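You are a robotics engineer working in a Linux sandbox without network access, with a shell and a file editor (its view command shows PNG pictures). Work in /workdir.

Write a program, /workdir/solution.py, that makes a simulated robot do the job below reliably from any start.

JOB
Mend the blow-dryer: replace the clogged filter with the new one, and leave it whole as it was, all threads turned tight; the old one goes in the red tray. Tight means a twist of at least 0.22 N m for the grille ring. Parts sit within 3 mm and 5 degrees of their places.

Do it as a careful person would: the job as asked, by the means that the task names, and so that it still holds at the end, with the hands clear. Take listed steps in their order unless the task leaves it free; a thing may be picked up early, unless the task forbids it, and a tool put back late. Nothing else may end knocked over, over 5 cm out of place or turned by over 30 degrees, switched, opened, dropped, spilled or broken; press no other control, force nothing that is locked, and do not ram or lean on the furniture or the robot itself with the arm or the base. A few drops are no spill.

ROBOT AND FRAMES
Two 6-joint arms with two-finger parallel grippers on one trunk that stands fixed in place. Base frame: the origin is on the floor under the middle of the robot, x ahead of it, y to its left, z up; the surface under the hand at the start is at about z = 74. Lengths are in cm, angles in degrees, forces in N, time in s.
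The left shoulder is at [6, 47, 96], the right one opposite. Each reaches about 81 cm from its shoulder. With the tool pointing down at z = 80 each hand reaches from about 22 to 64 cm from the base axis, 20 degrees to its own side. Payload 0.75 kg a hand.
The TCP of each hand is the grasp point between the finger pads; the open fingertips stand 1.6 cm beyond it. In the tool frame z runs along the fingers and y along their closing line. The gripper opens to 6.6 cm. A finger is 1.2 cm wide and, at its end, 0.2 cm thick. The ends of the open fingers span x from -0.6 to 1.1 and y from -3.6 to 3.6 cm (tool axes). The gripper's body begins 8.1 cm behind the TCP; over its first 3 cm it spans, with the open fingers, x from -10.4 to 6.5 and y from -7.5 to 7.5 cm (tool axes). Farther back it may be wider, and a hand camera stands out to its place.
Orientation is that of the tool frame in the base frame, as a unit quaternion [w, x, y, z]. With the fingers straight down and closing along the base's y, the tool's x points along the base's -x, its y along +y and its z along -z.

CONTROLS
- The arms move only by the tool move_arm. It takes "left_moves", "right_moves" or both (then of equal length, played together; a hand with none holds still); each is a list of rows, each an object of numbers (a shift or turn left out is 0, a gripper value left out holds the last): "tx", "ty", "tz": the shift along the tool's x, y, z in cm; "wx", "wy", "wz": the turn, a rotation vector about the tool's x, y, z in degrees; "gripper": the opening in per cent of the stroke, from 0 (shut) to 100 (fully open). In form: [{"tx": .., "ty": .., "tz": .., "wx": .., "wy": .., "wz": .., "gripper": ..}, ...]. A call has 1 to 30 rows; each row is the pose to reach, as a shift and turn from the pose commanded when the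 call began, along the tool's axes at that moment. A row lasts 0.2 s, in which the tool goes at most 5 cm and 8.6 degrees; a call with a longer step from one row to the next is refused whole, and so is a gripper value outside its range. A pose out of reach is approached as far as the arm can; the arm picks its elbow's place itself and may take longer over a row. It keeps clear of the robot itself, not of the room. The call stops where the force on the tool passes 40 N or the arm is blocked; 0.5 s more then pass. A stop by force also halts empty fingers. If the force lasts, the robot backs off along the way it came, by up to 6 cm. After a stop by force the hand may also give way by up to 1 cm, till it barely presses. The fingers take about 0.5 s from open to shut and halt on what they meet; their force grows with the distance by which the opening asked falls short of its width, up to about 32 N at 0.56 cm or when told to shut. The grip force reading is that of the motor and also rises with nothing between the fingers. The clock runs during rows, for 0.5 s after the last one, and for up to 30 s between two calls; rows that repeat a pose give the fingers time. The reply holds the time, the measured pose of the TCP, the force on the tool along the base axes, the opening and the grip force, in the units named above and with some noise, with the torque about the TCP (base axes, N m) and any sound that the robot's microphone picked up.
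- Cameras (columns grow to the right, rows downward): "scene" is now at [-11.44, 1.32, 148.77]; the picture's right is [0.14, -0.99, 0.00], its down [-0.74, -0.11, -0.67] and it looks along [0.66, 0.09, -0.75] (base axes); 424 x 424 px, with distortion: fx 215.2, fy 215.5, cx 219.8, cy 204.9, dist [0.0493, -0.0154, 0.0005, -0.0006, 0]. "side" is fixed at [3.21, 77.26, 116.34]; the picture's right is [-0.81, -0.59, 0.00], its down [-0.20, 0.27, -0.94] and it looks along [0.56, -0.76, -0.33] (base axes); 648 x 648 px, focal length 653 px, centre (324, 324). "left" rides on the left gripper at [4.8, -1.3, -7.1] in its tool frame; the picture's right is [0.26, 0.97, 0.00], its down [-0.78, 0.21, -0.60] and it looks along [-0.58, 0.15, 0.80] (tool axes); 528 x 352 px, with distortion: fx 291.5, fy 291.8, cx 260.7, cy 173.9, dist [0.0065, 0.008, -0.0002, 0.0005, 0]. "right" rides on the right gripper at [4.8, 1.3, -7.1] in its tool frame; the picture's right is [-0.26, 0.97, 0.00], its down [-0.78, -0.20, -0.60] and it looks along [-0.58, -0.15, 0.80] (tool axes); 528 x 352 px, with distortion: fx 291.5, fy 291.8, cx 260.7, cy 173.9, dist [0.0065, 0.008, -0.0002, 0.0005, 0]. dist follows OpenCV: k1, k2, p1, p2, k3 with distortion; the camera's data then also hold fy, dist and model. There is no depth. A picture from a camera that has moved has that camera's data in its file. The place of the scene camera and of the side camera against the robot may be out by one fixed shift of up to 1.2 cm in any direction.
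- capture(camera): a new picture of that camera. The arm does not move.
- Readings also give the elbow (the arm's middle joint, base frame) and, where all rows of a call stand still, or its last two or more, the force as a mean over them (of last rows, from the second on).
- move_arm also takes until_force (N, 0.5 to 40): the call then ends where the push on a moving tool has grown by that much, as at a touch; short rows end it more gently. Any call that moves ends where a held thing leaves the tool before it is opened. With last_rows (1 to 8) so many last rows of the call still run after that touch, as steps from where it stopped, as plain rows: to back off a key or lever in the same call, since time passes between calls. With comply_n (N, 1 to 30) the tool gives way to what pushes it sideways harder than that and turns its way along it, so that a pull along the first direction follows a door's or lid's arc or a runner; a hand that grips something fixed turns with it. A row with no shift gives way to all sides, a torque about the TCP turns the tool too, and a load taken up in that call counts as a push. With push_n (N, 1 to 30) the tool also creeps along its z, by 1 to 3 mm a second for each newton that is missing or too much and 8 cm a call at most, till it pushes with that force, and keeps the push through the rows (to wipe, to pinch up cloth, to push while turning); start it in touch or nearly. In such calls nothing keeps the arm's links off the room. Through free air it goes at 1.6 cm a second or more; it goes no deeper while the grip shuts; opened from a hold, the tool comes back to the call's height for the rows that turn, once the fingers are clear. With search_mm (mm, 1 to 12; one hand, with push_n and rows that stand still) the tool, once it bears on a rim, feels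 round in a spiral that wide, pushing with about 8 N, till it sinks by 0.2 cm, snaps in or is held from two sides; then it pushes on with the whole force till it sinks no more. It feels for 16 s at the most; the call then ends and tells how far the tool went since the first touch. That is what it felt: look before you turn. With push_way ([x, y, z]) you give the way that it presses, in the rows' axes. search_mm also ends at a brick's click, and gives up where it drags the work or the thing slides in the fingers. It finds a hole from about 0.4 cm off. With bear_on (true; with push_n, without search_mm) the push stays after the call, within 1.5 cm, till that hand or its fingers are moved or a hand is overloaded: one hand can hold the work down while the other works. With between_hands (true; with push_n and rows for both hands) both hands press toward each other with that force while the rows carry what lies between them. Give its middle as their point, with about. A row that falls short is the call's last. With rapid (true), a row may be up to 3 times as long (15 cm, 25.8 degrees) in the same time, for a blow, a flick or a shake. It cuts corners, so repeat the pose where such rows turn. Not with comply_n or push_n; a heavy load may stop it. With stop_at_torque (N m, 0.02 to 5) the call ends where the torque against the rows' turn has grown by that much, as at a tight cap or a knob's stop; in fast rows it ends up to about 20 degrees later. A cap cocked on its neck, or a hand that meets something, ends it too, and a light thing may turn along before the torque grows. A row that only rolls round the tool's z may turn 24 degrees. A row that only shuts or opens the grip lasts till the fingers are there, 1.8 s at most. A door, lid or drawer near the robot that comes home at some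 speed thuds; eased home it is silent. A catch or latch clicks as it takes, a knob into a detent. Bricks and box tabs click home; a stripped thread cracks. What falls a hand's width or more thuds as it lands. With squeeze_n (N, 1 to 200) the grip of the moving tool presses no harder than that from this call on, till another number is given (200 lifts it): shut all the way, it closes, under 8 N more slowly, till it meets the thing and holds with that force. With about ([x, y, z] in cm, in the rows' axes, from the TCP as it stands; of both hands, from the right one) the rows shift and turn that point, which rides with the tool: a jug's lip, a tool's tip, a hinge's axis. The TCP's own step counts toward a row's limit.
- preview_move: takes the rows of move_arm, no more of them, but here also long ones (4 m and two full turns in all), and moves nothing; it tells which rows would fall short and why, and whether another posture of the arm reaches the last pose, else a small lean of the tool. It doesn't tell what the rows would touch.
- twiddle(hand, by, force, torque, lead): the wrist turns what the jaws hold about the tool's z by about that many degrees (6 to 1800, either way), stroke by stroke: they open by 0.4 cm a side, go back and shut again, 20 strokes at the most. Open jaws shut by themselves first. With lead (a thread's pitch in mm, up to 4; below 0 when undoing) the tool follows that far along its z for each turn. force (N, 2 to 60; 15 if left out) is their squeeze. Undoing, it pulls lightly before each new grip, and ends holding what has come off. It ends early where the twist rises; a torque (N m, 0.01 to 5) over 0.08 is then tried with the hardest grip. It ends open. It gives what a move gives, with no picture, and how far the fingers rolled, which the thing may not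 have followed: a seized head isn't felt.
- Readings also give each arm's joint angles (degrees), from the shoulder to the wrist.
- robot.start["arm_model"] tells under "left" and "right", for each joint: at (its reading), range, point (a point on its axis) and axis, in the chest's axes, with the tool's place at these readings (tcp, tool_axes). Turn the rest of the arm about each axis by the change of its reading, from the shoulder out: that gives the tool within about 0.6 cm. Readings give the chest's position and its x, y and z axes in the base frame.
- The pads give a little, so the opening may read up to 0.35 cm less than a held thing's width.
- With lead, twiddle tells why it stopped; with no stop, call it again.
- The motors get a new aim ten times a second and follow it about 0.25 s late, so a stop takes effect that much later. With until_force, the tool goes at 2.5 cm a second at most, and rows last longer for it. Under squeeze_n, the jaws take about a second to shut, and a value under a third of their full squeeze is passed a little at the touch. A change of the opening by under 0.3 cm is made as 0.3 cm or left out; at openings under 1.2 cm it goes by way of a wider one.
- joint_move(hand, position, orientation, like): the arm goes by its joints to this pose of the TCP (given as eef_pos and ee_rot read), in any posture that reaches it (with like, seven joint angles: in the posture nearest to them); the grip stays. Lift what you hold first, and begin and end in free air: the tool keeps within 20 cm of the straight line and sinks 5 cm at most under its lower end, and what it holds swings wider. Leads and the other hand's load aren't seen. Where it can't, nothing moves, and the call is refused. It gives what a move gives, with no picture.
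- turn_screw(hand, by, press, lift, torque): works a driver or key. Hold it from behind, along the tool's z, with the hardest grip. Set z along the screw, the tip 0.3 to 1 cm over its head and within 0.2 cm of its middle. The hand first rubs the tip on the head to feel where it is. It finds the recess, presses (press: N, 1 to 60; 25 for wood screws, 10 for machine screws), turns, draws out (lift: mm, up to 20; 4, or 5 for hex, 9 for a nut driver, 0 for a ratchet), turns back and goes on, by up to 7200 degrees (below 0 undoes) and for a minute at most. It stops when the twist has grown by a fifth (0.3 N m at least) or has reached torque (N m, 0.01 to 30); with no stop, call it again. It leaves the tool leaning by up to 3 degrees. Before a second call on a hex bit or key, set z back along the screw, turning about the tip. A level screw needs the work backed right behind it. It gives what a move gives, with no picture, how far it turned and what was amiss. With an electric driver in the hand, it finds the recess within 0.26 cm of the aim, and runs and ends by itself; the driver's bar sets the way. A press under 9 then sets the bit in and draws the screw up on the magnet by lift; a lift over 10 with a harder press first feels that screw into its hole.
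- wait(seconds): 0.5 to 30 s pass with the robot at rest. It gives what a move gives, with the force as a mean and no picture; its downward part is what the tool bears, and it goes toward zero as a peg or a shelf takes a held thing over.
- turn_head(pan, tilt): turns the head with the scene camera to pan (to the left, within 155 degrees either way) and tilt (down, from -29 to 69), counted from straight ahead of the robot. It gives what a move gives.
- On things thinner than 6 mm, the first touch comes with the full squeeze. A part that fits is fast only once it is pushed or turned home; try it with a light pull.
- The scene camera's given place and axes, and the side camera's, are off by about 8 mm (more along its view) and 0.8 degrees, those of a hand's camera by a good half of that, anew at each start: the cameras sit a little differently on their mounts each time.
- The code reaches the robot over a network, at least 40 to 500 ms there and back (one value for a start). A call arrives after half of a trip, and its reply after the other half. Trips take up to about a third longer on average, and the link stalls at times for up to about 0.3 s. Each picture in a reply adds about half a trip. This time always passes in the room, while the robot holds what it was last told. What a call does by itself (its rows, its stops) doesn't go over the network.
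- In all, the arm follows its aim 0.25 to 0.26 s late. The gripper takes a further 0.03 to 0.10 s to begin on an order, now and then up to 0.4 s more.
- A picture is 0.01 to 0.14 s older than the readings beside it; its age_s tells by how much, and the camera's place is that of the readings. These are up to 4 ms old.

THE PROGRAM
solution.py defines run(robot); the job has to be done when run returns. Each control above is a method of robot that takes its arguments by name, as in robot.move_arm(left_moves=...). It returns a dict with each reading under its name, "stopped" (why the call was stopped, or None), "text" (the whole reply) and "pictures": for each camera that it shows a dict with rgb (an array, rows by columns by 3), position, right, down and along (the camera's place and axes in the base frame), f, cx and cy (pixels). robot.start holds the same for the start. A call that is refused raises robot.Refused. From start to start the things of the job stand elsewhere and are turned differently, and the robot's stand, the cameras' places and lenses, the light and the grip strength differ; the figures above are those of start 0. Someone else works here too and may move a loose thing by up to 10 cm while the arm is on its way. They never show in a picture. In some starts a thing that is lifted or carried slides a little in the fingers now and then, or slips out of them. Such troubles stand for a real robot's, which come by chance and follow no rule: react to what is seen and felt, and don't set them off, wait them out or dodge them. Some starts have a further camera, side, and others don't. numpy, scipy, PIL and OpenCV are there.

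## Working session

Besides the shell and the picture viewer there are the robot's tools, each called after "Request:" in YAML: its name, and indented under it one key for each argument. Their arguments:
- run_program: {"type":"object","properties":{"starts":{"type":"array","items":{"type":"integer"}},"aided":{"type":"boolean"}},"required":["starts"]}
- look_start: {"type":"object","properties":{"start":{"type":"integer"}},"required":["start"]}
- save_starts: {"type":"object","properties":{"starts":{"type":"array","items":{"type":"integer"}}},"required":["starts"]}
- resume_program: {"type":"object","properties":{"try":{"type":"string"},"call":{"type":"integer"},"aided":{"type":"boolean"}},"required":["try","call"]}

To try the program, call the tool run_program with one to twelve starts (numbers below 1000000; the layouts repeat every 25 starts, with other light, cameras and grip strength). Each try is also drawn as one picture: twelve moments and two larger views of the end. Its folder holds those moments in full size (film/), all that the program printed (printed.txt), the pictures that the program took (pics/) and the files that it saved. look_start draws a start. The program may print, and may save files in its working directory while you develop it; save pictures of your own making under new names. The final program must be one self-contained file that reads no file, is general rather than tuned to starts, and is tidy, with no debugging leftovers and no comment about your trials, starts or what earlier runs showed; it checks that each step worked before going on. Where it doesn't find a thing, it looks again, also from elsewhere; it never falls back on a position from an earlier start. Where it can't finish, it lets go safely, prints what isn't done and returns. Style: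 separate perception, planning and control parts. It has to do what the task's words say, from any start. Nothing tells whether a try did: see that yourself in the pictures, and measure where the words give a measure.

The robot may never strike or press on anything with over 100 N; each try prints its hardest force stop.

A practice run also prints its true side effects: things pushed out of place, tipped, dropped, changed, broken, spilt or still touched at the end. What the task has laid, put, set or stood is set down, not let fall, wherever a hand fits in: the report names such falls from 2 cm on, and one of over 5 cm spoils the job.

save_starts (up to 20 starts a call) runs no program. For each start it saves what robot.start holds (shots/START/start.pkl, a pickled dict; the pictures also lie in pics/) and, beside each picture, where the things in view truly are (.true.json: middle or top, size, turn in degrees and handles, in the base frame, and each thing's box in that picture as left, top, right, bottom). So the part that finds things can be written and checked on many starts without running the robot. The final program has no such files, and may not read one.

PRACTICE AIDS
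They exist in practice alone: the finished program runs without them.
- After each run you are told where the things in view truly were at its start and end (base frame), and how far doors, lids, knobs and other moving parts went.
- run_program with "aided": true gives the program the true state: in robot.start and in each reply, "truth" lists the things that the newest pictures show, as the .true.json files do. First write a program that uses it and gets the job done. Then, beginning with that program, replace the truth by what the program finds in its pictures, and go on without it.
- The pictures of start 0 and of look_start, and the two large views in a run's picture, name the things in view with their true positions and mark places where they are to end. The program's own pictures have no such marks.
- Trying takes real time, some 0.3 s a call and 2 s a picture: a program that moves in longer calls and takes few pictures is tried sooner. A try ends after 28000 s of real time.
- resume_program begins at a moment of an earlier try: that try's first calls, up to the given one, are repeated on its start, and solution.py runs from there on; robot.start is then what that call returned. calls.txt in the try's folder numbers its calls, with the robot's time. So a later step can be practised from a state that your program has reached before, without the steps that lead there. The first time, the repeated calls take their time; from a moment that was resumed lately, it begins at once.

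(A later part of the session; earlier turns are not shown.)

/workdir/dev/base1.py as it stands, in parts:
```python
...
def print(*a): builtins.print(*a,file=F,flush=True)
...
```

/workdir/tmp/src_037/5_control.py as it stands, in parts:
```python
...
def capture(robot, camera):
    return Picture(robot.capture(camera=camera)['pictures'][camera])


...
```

View /workdir/runs/038_start1007/film.png

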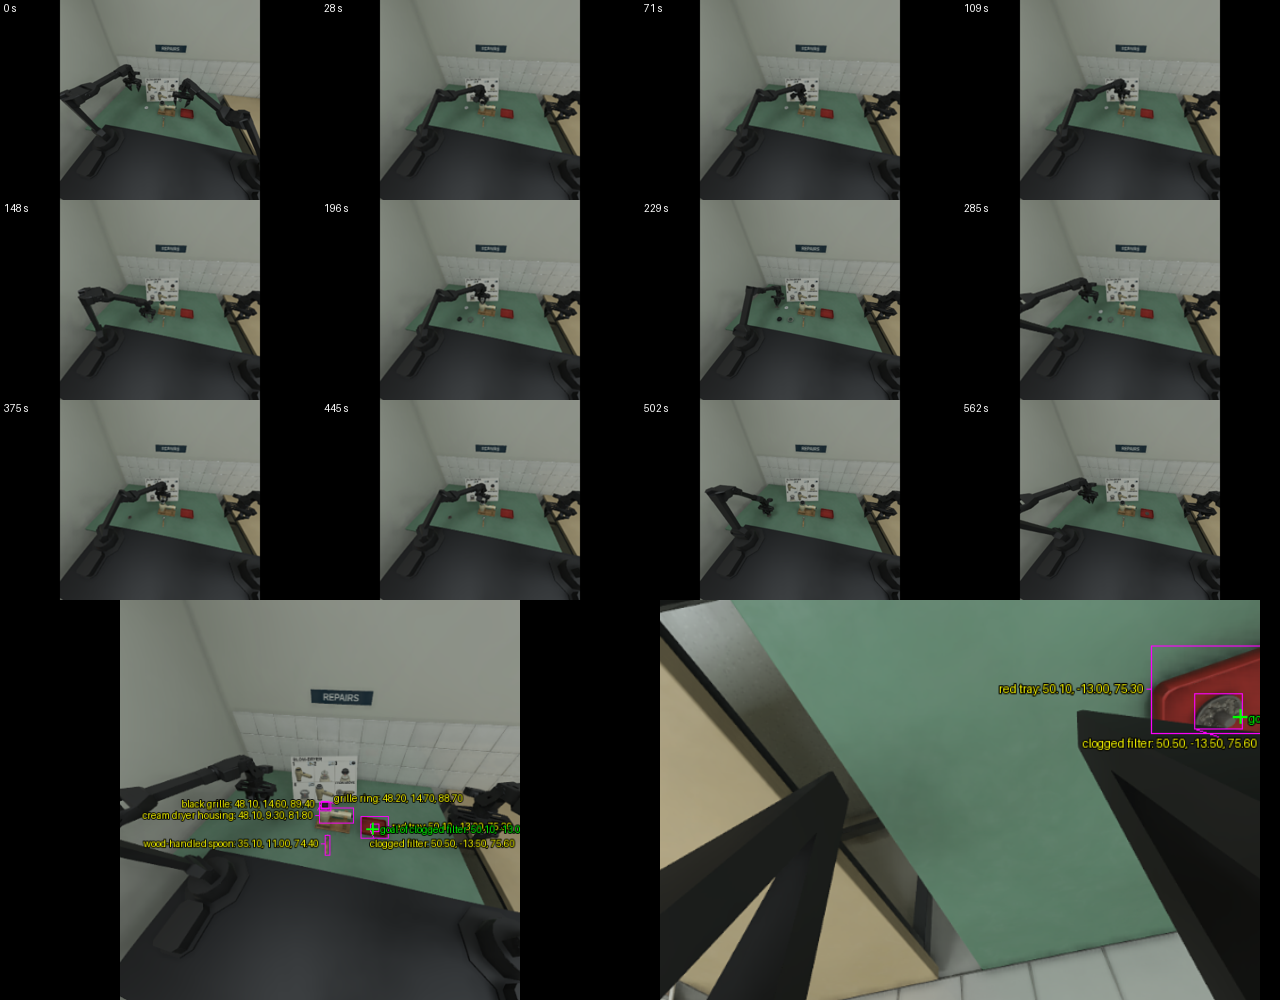

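```bash
cd /workdir && sed -n '150,210p' runs/038_start1007/calls.txt | awk '{printf "%s:%s ",$1,substr($4,1,4)}'; cat > solution.py <<'E'
def show(r):
    t=[(x['name'],x['centre']) for x in r.get('truth') or [] if x['name'] in ('clogged filter',)]
    print(r['left_eef_pos'],r['left_contact_force'],r['left_joint angles'],t)
def run(robot):
    show(robot.start)
    print([(x['name'],x.get('centre')) for x in robot.capture(camera='scene')['truth']][:5])
    for _ in range(9): show(robot.move_arm(left_moves=[{'tz':.35}]))
E
```

```text
150:move 151:capt 152:move 153:move 154:capt 155:move 156:capt 157:move 158:move 159:capt 160:move 161:capt 162:move 163:move 164:capt 165:move 166:capt 167:move 168:move 169:capt 170:move 171:capt 172:move 173:capt 174:move 175:move 176:move 177:move 178:move 179:move 180:capt 181:move 182:capt 183:move 184:move 185:capt 186:move 187:move 188:capt 189:move 190:capt 191:move 192:capt 193:move 194:move 195:capt 196:move 197:move 198:capt 199:move 200:move 201:capt 202:move 203:capt 204:move 205:move 206:capt 207:move 208:move 209:move 210:move 
```

Request:
resume_program:
  try: "038_start1007"
  call: 163
  aided: true

```text
start 1007: the program ran to its end; ended at 255 s after 10 calls; force stops 0; side effects: hd worn is still touched; picture: runs/039_start1007/film.png
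truly, at the start (base frame, cm): new filter middle [50.1, 35.5, 75.2], turned -38.0 degrees; black grille middle [48.1, 15.0, 89.1], turned -90.0 degrees; grille ring middle [48.1, 15.0, 88.4], turned -90.0 degrees; scrap top [50.1, -13.0, 74.4], turned -90.0 degrees; cream dryer housing middle [48.1, 9.4, 81.7], turned -90.0 degrees; wood-handled spoon middle [35.1, 11.0, 74.4], turned -82.0 degrees; red tray middle [50.1, -13.0, 75.3], turned -90.0 degrees; leaflet middle [74.4, 20.4, 87.3], turned -77.0 degrees
truly, at the end (base frame, cm): new filter middle [50.1, 35.5, 75.2], turned -38.0 degrees; black grille middle [33.2, 36.9, 75.2], turned -92.0 degrees; grille ring middle [34.8, 25.0, 74.7], turned -175.0 degrees; clogged filter middle [33.3, 48.6, 79.5], turned -90.0 degrees; scrap top [50.1, -13.0, 74.4], turned -90.0 degrees; cream dryer housing middle [48.1, 9.3, 81.8], turned -90.0 degrees; wood-handled spoon middle [35.1, 11.0, 74.4], turned -82.0 degrees; red tray middle [50.1, -13.0, 75.3], turned -90.0 degrees
[35.94, 48.63, 82.78] [2.0, -0.2, -2.3] [-2.4, 28.7, 0.0, 104.3, -1.1, 82.6, -2.0] []
[('new filter', [50.1, 35.5, 75.2]), ('black grille', [33.2, 36.9, 75.2]), ('grille ring', [34.8, 25.0, 74.7]), ('clogged filter', [34.6, 48.6, 81.4]), ('scrap', None)]
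[35.84, 48.65, 82.77] [4.0, 0.0, -2.0] [-2.4, 28.5, 0.0, 104.5, -1.1, 82.5, -2.0] [('clogged filter', [34.5, 48.6, 81.3])]
[35.61, 48.64, 82.52] [3.5, 0.4, -1.6] [-2.4, 28.5, 0.0, 105.2, -1.1, 81.8, -2.0] [('clogged filter', [34.3, 48.6, 81.0])]
[35.55, 48.63, 82.4] [3.8, -0.1, -0.7] [-2.4, 28.5, 0.0, 105.5, -1.1, 81.4, -2.0] [('clogged filter', [34.3, 48.6, 80.9])]
[35.3, 48.61, 82.13] [4.2, -0.6, -1.6] [-2.4, 28.5, 0.0, 106.2, -1.1, 80.6, -2.0] [('clogged filter', [34.0, 48.6, 80.6])]
[35.19, 48.62, 81.92] [2.3, -0.2, -0.5] [-2.4, 28.5, 0.0, 106.7, -1.1, 79.9, -2.0] [('clogged filter', [33.9, 48.6, 80.4])]
[35.03, 48.63, 81.69] [2.5, -0.1, -0.6] [-2.4, 28.4, 0.0, 107.2, -1.1, 79.2, -2.0] [('clogged filter', [33.7, 48.6, 80.2])]
[34.91, 48.62, 81.47] [1.9, -0.1, -0.3] [-2.4, 28.4, 0.0, 107.7, -1.1, 78.5, -2.0] [('clogged filter', [33.7, 48.6, 80.0])]
[34.73, 48.59, 81.28] [1.4, 0.3, 0.2] [-2.4, 28.4, 0.0, 108.2, -1.1, 78.0, -2.0] [('clogged filter', [33.4, 48.6, 79.8])]
[34.56, 48.6, 81.06] [2.1, 0.0, 0.2] [-2.4, 28.4, 0.0, 108.8, -1.1, 77.2, -2.0] [('clogged filter', [33.3, 48.6, 79.5])]
```

```bash
cd /workdir && cp tmp/solution_038.py solution.py && md5sum solution.py
```

```text
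852e3d00213d36535578c9b93c34cbf2  solution.py
```

```bash
cd /workdir && md5sum solution.py && cat > solution.py <<'E'
def show(r):
    t=[(x['centre'],x['tilt']) for x in r.get('truth') or [] if x['name'] in ('clogged filter',)]
    print(r['left_eef_pos'],r['left_contact_force'],r['left_joint angles'],t)
def run(robot):
    show(robot.start)
    show(robot.wait(seconds=.5))
    for _ in range(8): show(robot.move_arm(left_moves=[{'tz':.35*.81,'tx':-.35*.58}]))
E
```

```text
852e3d00213d36535578c9b93c34cbf2  solution.py
```

Request:
resume_program:
  try: "038_start1007"
  call: 162
  aided: true

```text
start 1007: the program ran to its end; ended at 254 s after 9 calls; force stops 1, the hardest at 40 N; side effects: hd worn is still touched; picture: runs/040_start1007/film.png
truly, at the start (base frame, cm): new filter middle [50.1, 35.5, 75.2], turned -38.0 degrees; black grille middle [48.1, 15.0, 89.1], turned -90.0 degrees; grille ring middle [48.1, 15.0, 88.4], turned -90.0 degrees; scrap top [50.1, -13.0, 74.4], turned -90.0 degrees; cream dryer housing middle [48.1, 9.4, 81.7], turned -90.0 degrees; wood-handled spoon middle [35.1, 11.0, 74.4], turned -82.0 degrees; red tray middle [50.1, -13.0, 75.3], turned -90.0 degrees; leaflet middle [74.4, 20.4, 87.3], turned -77.0 degrees
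truly, at the end (base frame, cm): new filter middle [50.1, 35.5, 75.2], turned -38.0 degrees; black grille middle [33.2, 36.9, 75.2], turned -92.0 degrees; grille ring middle [34.8, 25.0, 74.7], turned -175.0 degrees; clogged filter middle [34.4, 48.5, 75.2], turned -85.0 degrees; scrap top [50.1, -13.0, 74.4], turned -90.0 degrees; wood-handled spoon middle [35.1, 11.0, 74.4], turned -82.0 degrees; cream dryer housing middle [48.1, 9.3, 81.8], turned -90.0 degrees; red tray middle [50.1, -13.0, 75.3], turned -90.0 degrees
[36.03, 48.47, 77.63] [1.4, -1.1, 15.5] [-2.3, 35.9, 0.0, 104.1, -0.9, 75.7, -2.0] []
[36.01, 48.49, 77.62] [1.3, -1.1, 14.6] [-2.3, 35.9, 0.0, 104.1, -0.9, 75.7, -2.0] []
[36.01, 48.51, 77.6] [0.6, -0.6, 18.5] [-2.3, 35.9, 0.0, 104.1, -0.9, 75.7, -2.0] []
[35.71, 48.53, 77.33] [-5.2, -0.3, 21.6] [-2.4, 36.2, 0.0, 104.5, -0.9, 75.5, -2.0] []
[35.5, 48.54, 76.83] [-5.9, -1.9, 16.3] [-2.4, 37.0, 0.0, 104.6, -0.9, 75.1, -2.1] []
[35.53, 48.53, 76.46] [-4.8, -3.1, 17.4] [-2.4, 37.4, 0.0, 104.6, -0.9, 74.3, -2.0] []
[35.56, 48.54, 76.43] [-5.5, -1.7, 23.6] [-2.4, 37.5, 0.0, 104.6, -1.0, 74.2, -1.9] []
[35.59, 48.55, 76.29] [-6.8, -2.0, 27.9] [-2.4, 37.7, 0.0, 104.5, -1.0, 74.0, -1.9] []
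[35.63, 48.57, 76.25] [-6.8, -1.4, 33.5] [-2.4, 37.7, 0.0, 104.5, -1.0, 73.9, -1.8] []
[35.68, 48.54, 76.27] [1.1, 0.1, 7.0] [-2.3, 37.7, 0.0, 104.4, -1.1, 74.0, -1.5] []
```

```bash
cd /workdir && cp tmp/solution_038.py solution.py && md5sum solution.py
```

```text
852e3d00213d36535578c9b93c34cbf2  solution.py
```

```bash
cd /workdir && md5sum solution.py tmp/solution_038.py && wc -l solution.py && python3 -m py_compile solution.py && echo compiled && grep -nE "open\(|pickle|imwrite|imread|truth|np\.load|np\.save|TODO|DEBUG|debug" solution.py; grep -nE "^(import|from) " solution.py; ls -d runs/* 2>/dev/null | tail -8; ls
```

```text
852e3d00213d36535578c9b93c34cbf2  solution.py
852e3d00213d36535578c9b93c34cbf2  tmp/solution_038.py
1660 solution.py
compiled
1101:    def open(self, width=FULL_OPENING):
1282:            hand.open()
1299:        hand.open(band.width + 1.9)
1459:        hand.open()
5:from contextlib import contextmanager, suppress
6:from dataclasses import dataclass, replace
7:from functools import cached_property, partial
8:from itertools import chain, cycle, islice, product
9:from operator import attrgetter
11:import cv2
12:import numpy as np
13:from numpy.linalg import inv, norm
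14:from scipy.ndimage import distance_transform_edt, gaussian_filter1d
15:from scipy.spatial.transform import Rotation
runs/038_start1013
runs/038_start1015
runs/038_start1016
runs/038_start1018
runs/038_start1020
runs/038_start1021
runs/039_start1007
runs/040_start1007
__pycache__
dev
drops.sh
ins.sh
lg.sh
mk.sh
pics
runs
shots
solution.py
src
start0
summ.py
tmp
```

```bash
cd /workdir && grep -nE "#|\"\"\"" solution.py | grep -iE "start [0-9]|trial|earlier|run [0-9]|tried|showed|seen in|practice" ; echo ---; grep -nE "^# |^class |^def " solution.py | head -150
```

```text
911:    """Something has not worked, and the step can be tried again."""
---
17:# ======================================================================================
18:# Geometry
19:# ======================================================================================
25:def rotation(vector):
29:def rotation_vector(axes):
33:def frame(position=(0, 0, 0), axes=np.eye(3)):
39:def transform(pose, points):
43:def unit(vector):
47:def angle_between(start, end):
51:def swing(start, end):
56:def tilt(pose):
60:def leanings(angle):
66:def nudged(pose, change):
71:def apart(places, place):
76:def robust_fit(residuals, guess, spread, outlier, noise):
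89:# ======================================================================================
90:# Shapes of the things and of the gripper
91:# ======================================================================================
94:class Solid:
102:def turned(profile, above=(), below=(), outlined=True, count=96):
111:def block(xs, ys, zs, top_only=False):
116:def rounded_bar(half_width, half_height, radius, ys, z):
123:def raised(shape, height):
128:class Band:
135:class Part:
196:# The dryer's origin is the middle of its neck's rim; its handle points along -y.
210:def whole_dryer(ring_height):
217:# The shut finger on the tool's +y side: its straight edges, then its blade and its knuckle.
229:# Points on the gripper's rail, cameras, knuckles and wrist, in the tool frame.
237:# ======================================================================================
238:# Perception
239:# ======================================================================================
242:# How far the dryer may be from where it is expected: shifts and turns in its own axes.
248:def sample(image, pixels):
254:class Picture:
345:class Fit:
350:def along_loop(pixels, loop, gap):
360:def visible_edges(picture, shape, pose, hidden, gap=3):
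382:def refine(picture, shape, expected, change, spread):
400:def locate(picture, shape, expected, spread, plausible=lambda pose: True):
429:def looks_like(picture, part, pose):
441:def grille_shows(picture, dryer):
447:def best_fit(fits, enough, at_least=1):
454:def locate_resting(picture, part, expected, turn):
467:def edge_on(picture, pose):
472:def locate_lying(picture, part, place):
481:def locate_on_table(picture, part, expected):
492:def locate_on_neck(picture, part, dryer):
515:def locate_held(picture, part, tool, in_tool):
525:def locate_through_ring(picture, ring, dryer):
533:def locate_fingers(picture, tool, opening):
568:class TopView:
600:def best_places(scores, least, count):
609:def spot_part(picture, part, near, least=.5):
621:def spot_tray(picture):
632:def spot_dryer(picture):
650:# ======================================================================================
651:# Planning
652:# ======================================================================================
658:# The robot's own body: a platform, and on it a column at each shoulder.
662:class Arm:
763:def tool_axes(yaw, pitch=0.):
767:def tool_over(place, height, yaw=0.):
771:def backed(tool, distance):
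775:def grip_pose(band, pose, axes):
780:def holding_pose(tool, in_tool, goal):
786:def fitting_pose(arm, in_tool, goal):
793:def held_well(part, in_tool):
799:def distance_to_dryer(places, dryer):
805:def route(start, goal, dryer):
819:def lookouts(arm):
827:def free_place(part, room, dryer, giver, taker):
837:class Surroundings:
906:# ======================================================================================
907:# Control
908:# ======================================================================================
910:class Setback(Exception):
914:class Unfinished(Exception):
918:def capture(robot, camera):
922:class Hand:
1139:class Workshop:
1370:# ======================================================================================
1371:# The job
1372:# ======================================================================================
1374:# In N m as read, with the wrist's friction: the twist that counts as tight, and the one aimed at.
1376:# A part is twisted in only this near the neck; higher up, the ring would jam on the grille's top.
1380:class Repair(Workshop):
1659:def run(robot):
```

```bash
cd /workdir && md5sum solution.py && for d in runs/038_start*; do echo "== $d"; sort "$d/printed.txt" | uniq -c; done; ls runs/038_start1007
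```

```text
852e3d00213d36535578c9b93c34cbf2  solution.py
== runs/038_start1002
      1 The dryer is mended, and the clogged filter lies in the tray.
== runs/038_start1004
      1 Setback: the ring slipped out of the fingers.
      1 The dryer is mended, and the clogged filter lies in the tray.
== runs/038_start1005
      1 The dryer is mended, and the clogged filter lies in the tray.
== runs/038_start1007
      8 Setback: something lies under the clogged filter.
      1 Setback: the new filter was not where it had been seen.
      1 Setback: the ring slipped out of the fingers.
      1 The dryer is mended, and the clogged filter lies in the tray.
== runs/038_start1008
      1 Setback: the clogged filter was not where it had been seen.
      2 Setback: the ring slipped out of the fingers.
      1 The dryer is mended, and the clogged filter lies in the tray.
== runs/038_start1010
      1 The dryer is mended, and the clogged filter lies in the tray.
== runs/038_start1013
      1 The dryer is mended, and the clogged filter lies in the tray.
== runs/038_start1015
      1 The dryer is mended, and the clogged filter lies in the tray.
== runs/038_start1016
      1 Setback: the grille was not where it had been seen.
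      2 Setback: the ring slipped out of the fingers.
      1 The dryer is mended, and the clogged filter lies in the tray.
== runs/038_start1018
      1 The dryer is mended, and the clogged filter lies in the tray.
== runs/038_start1020
      1 The dryer is mended, and the clogged filter lies in the tray.
== runs/038_start1021
      1 The dryer is mended, and the clogged filter lies in the tray.
calls.txt
film
film.png
pics
printed.txt
solution.py
```

```bash
cd /workdir && sed -n 1370,1660p solution.py
```

```text
# ======================================================================================
# The job
# ======================================================================================

# In N m as read, with the wrist's friction: the twist that counts as tight, and the one aimed at.
TIGHT_TWIST, AIMED_TWIST = .35, .5
# A part is twisted in only this near the neck; higher up, the ring would jam on the grille's top.
TWIST_HEIGHT = .58


class Repair(Workshop):
    """The steps of the repair."""

    def __init__(self, robot):
        super().__init__(robot)
        self.home = None        # the dryer's pose as it was found
        self.tray = None        # where the tray is taken to be
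        self.ring_turns = 0.    # by which the ring is undone
        self.aim = np.zeros(3)  # how far off the dryer's axis the held part has to go

    # ---- the dryer

    def find_dryer(self):
        """Spot the dryer from afar, then fit its shape from above with the nearer hand's camera."""
        shape = whole_dryer(RING_HOME) + CRADLE
        for picture in self.survey():
            rough = spot_dryer(picture)
            if rough.score < .4:
                continue
            self.dryer = rough.pose
            hand = self.fitter = self.nearest_hand(self.dryer[:3, 3])
            for place in spot_part(picture, NEW_FILTER, self.dryer[:3, 3])[:1]:
                self.poses[NEW_FILTER] = NEW_FILTER.lying(place)
            for short, rise, spread, weight in ((5, 3, DRYER_SEARCH, 10), (3, 0, DRYER_SHIFT, 50)):
                self.go(hand, tool_over(self.dryer[:2, 3] - [short, 0], CRUISE_HEIGHT + rise))
                if not self.track_dryer(self.look(hand), shape, spread):
                    break
                self.dryer = hand.level(self.dryer, weight)
            else:
                return
        raise Unfinished('the dryer is nowhere to be seen')

    def seated(self, part, pose):
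        offset = inv(self.on_neck(part.seat)) @ pose
        return norm(offset[:2, 3]) < .35 and -.9 < offset[2, 3] < .4 and tilt(offset) < 6

    def looks_whole(self, ring_height):
        """Whether the ring is seen at that height on the neck, with the grille's top in it."""
        picture = self.look(self.fitter)
        return (self.track_dryer(picture, whole_dryer(ring_height), DRYER_SHIFT)
                and grille_shows(picture, self.dryer))

    def over_aim(self, height):
        return self.dryer @ frame(self.aim + height * UP)

    @property
    def offset(self):
        """The pose of the held part against its aim."""
        return inv(self.over_aim(0)) @ self.fitter.held

    def watch(self, refit=True):
        """Measure the held part and its aim anew: the neck, or for the ring the grille's top."""
        hand = self.fitter
        picture = self.see_held(hand, refit)
        self.track_dryer(picture, COVERED_DRYER if hand.part is RING else OPEN_DRYER)
        if hand.part is RING and (inv(self.dryer) @ hand.held)[2, 3] > RING.entry + .35:
            fit = locate_through_ring(picture, hand.held, self.dryer)
            if fit.score > CLEAR_FIT:
                self.aim[:2] = (inv(self.dryer) @ fit.pose)[:2, 3]

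    def let_go_at_neck(self):
        self.fitter.release()
        self.fitter.back_off(3.7)

    # ---- the thread

    @property
    def ring_height(self):
        return RING_HOME + THREAD_PITCH * np.clip(self.ring_turns, 0, THREAD_TURNS)

    def grip_ring(self, roll):
        """Take the ring in line with its thread, with the wrist rolled about that far."""
        hand = self.fitter

        def grasp():
            yaw = roll + hand.arm.bearing(self.dryer[:3, 3])
            axes = rotation(swing(UP, self.dryer[:3, 2])) @ tool_axes(yaw)
            return grip_pose(RING.grip, self.on_neck(self.ring_height), axes)

        hand.open()
        for _ in range(4):
            hand.move(backed(grasp(), 2.7))
            if self.track_dryer(self.look(hand), whole_dryer(self.ring_height), DRYER_SHIFT):
                self.home = self.dryer if self.home is None else self.home
                hand.settle(backed(grasp(), 1.4), .17)
                hand.settle(grasp())
                hand.take(RING, RING.grip, self.on_neck(self.ring_height))
                return
            roll *= .8
        raise Setback('the ring is not seen clearly on the dryer')

    def turn_ring(self, roll, step, **options):
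        """Turn the held ring until the wrist is rolled that far; tells whether it was stopped."""
        before = self.fitter.joints[ROLL]
        angle = roll - before
        stopped = self.fitter.turn(angle, THREAD_PITCH * angle / 360 * UP, step, **options)
        self.ring_turns += (self.fitter.joints[ROLL] - before) / 360
        return stopped

    def end_stroke(self):
        """Let go of the ring; a dryer that was dragged aside in its cradle is eased back first."""
        hand = self.fitter
        if apart(hand.held[:3, 3], self.home[:3, 3]) > .5:
            self.dryer = frame((self.dryer - self.home)[2, 3] * UP) @ self.home
            goal = frame((hand.held - self.home)[2, 3] * UP) @ self.home
            hand.move(hand.holding(goal), step=.2)
        self.let_go_at_neck()

    def lift_ring(self):
        """Lift the held ring off, unless a short lift shows that the dryer comes along."""
        hand, resting, dryer = self.fitter, self.fitter.tool, self.dryer
        hand.settle(backed(resting, 1.4))
        seen = self.track_dryer(self.see_held(hand), COVERED_DRYER)
        if seen and (inv(self.dryer) @ hand.held)[2, 3] > RING.seat + .85:
            hand.move(backed(resting, 3), step=.6)
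            return True
        hand.settle(resting)
        self.dryer = dryer
        return False

    def unscrew_ring(self):
        self.ring_turns = max(self.ring_turns, 0)
        for _ in range(8):
            self.grip_ring(-ROLL_LIMIT)
            self.turn_ring(ROLL_LIMIT, step=7.5)
            if self.ring_turns > THREAD_TURNS + .5 and self.lift_ring():
                return
            self.end_stroke()
        raise Unfinished('the ring does not come off')

    def tighten_stroke(self):
        """Turn the ring on by one stroke of the wrist; tells whether it is tight then."""
        hand = self.fitter
        self.grip_ring(ROLL_LIMIT)
        hand.feel_down(hand.tool, beyond=.4)
        if self.turn_ring(-ROLL_LIMIT + 15, step=6, stop_at_torque=.15):
            for _ in range(10):
                self.turn_ring(hand.joints[ROLL] - 2, step=6)
                if hand.twist > AIMED_TWIST:
                    break
        tight = hand.twist > TIGHT_TWIST
        self.end_stroke()
        return tight

    def tighten_ring(self):
        """Screw the ring on; tells whether it ran down its whole thread and is tight and home."""
        self.ring_turns = THREAD_TURNS
        for _ in range(7):
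            with self.attempt():
                if self.tighten_stroke():
                    return self.ring_turns < .5 and self.looks_whole(RING_HOME)
                continue
            if not self.seated(RING, self.find(RING, self.fitter)[1]):
                break
        return False

    # ---- the parts

    def pick_up(self, hand, part, pose):
        """Take a part and lift it; a ring that may have caught the thread is unscrewed first."""
        offset = inv(self.dryer) @ pose
        if part is not RING or not self.at_neck(pose[:3, 3]):
            super().pick_up(hand, part, pose)
        elif tilt(offset) < 12 and offset[2, 3] < .6:
            self.unscrew_ring()
        else:
            self.grasp(hand, RING, pose)
            if not self.lift_ring():
                self.let_go_at_neck()
                self.unscrew_ring()

    def take_off(self, part):
        """Take a part off the dryer and leave it where the hand that needs it next can fetch it."""
        taker = self.nearest_hand(self.tray) if part is OLD_FILTER else self.fitter
        self.bring(part, self.fitter, lambda pose: not self.at_neck(pose[:3, 3]),
                   partial(self.set_aside, self.fitter, taker))

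    def twist_in(self):
        """Straighten a held part that sticks at the neck, and twist it toward the middle."""
        hand = self.fitter
        if tilt(self.offset) > 4:
            hand.move(hand.holding(self.over_aim(self.offset[2, 3])))
        miss = self.dryer[:3, :2] @ self.offset[:2, 3] * [1, 1, 0]
        hand.turn(-22, -min(norm(miss) + .07, .25) * unit(miss), step=6)

    def insert(self):
        """Lower the held part into its seat, and let go once it is seen to be in."""
        hand, part = self.fitter, self.fitter.part
        self.aim = np.zeros(3)
        self.go(hand, fitting_pose(hand.arm, hand.in_tool, self.over_aim(part.entry + 2.2)))
        self.watch()
        for _ in range(5):
            if not held_well(part, hand.in_tool):
                break
            if self.offset[2, 3] + part.face[0] * norm(self.offset[:2, 2]) < TWIST_HEIGHT:
                self.twist_in()
            else:
                hand.settle(hand.holding(self.over_aim(part.entry + .7)), tolerance=.1)
                self.watch()
            hand.feel_down(hand.holding(self.over_aim(part.entry)), part.entry - part.seat + .2)
            self.watch(refit=not part.sunk)
            if self.offset[2, 3] < (part.entry + part.seat) / 2:
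                self.let_go_at_neck()
                return
        hand.back_off(2)

    def put_in(self, part):
        self.bring(part, self.fitter, partial(self.seated, part), self.insert)

    def close_dryer(self):
        """Fit the grille and screw the ring on; if anything is amiss, the ring comes off again."""
        for attempt in range(4):
            if attempt:
                self.take_off(RING)
            self.put_in(GRILLE)
            self.put_in(RING)
            if self.looks_whole(RING.seat) and self.tighten_ring():
                return
        raise Unfinished('the ring does not close down on the grille')

    # ---- the tray

    def find_tray(self):
        for tray in map(spot_tray, self.survey()):
            if tray is not None:
                self.tray = tray
                return
        raise Unfinished('the tray is nowhere to be seen')

    def put_in_tray(self, hand):
        """Put down what the hand holds once its own camera shows the tray's middle under it."""
        for tray in chain([self.tray], map(spot_tray, self.survey())):
            for _ in range(3):
                if tray is None:
                    break
                goal = self.hover(hand, tray, TRAY_FLOOR)
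                self.tray, tray = tray, spot_tray(self.view.picture)
                if tray is not None and apart(tray, self.tray) < 1.3:
                    self.set_down(hand, goal)
                    return
        raise Unfinished('the hand does not find its way over the tray')

    def in_tray(self, pose):
        return self.view.share_at(self.view.red, pose[:3, 3], 2.8, 3.5) > .8

    def discard(self):
        self.find_tray()
        hand = self.nearest_hand(self.tray)
        self.bring(OLD_FILTER, hand, self.in_tray, partial(self.put_in_tray, hand))

    # ---- the whole

    def clear_hands(self):
        """Put down whatever is still held, and take the hands away."""
        for hand, _ in product(sorted(self.hands, key=lambda hand: not hand.part), range(4)):
            with suppress(Setback, Unfinished, self.robot.Refused):
                if hand.part:
                    self.set_aside(hand, hand)
                self.stand_by(hand)

    def do(self):
        steps = [('find the tray', self.find_tray),
                 ('find the dryer', self.find_dryer),
                 ('unscrew the ring', partial(self.take_off, RING)),
                 ('take off the grille', partial(self.take_off, GRILLE)),
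                 ('take out the clogged filter', partial(self.take_off, OLD_FILTER)),
                 ('put in the new filter', partial(self.put_in, NEW_FILTER)),
                 ('fit the grille and tighten the ring', self.close_dryer),
                 ('put the clogged filter in the tray', self.discard)]
        try:
            while steps:
                steps[0][1]()
                del steps[0]
            print('The dryer is mended, and the clogged filter lies in the tray.')
        except (Setback, Unfinished, self.robot.Refused) as trouble:
            print(f'Stopped: {trouble}. Not done: {", ".join(name for name, _ in steps)}.')
        self.clear_hands()


def run(robot):
    Repair(robot).do()
```

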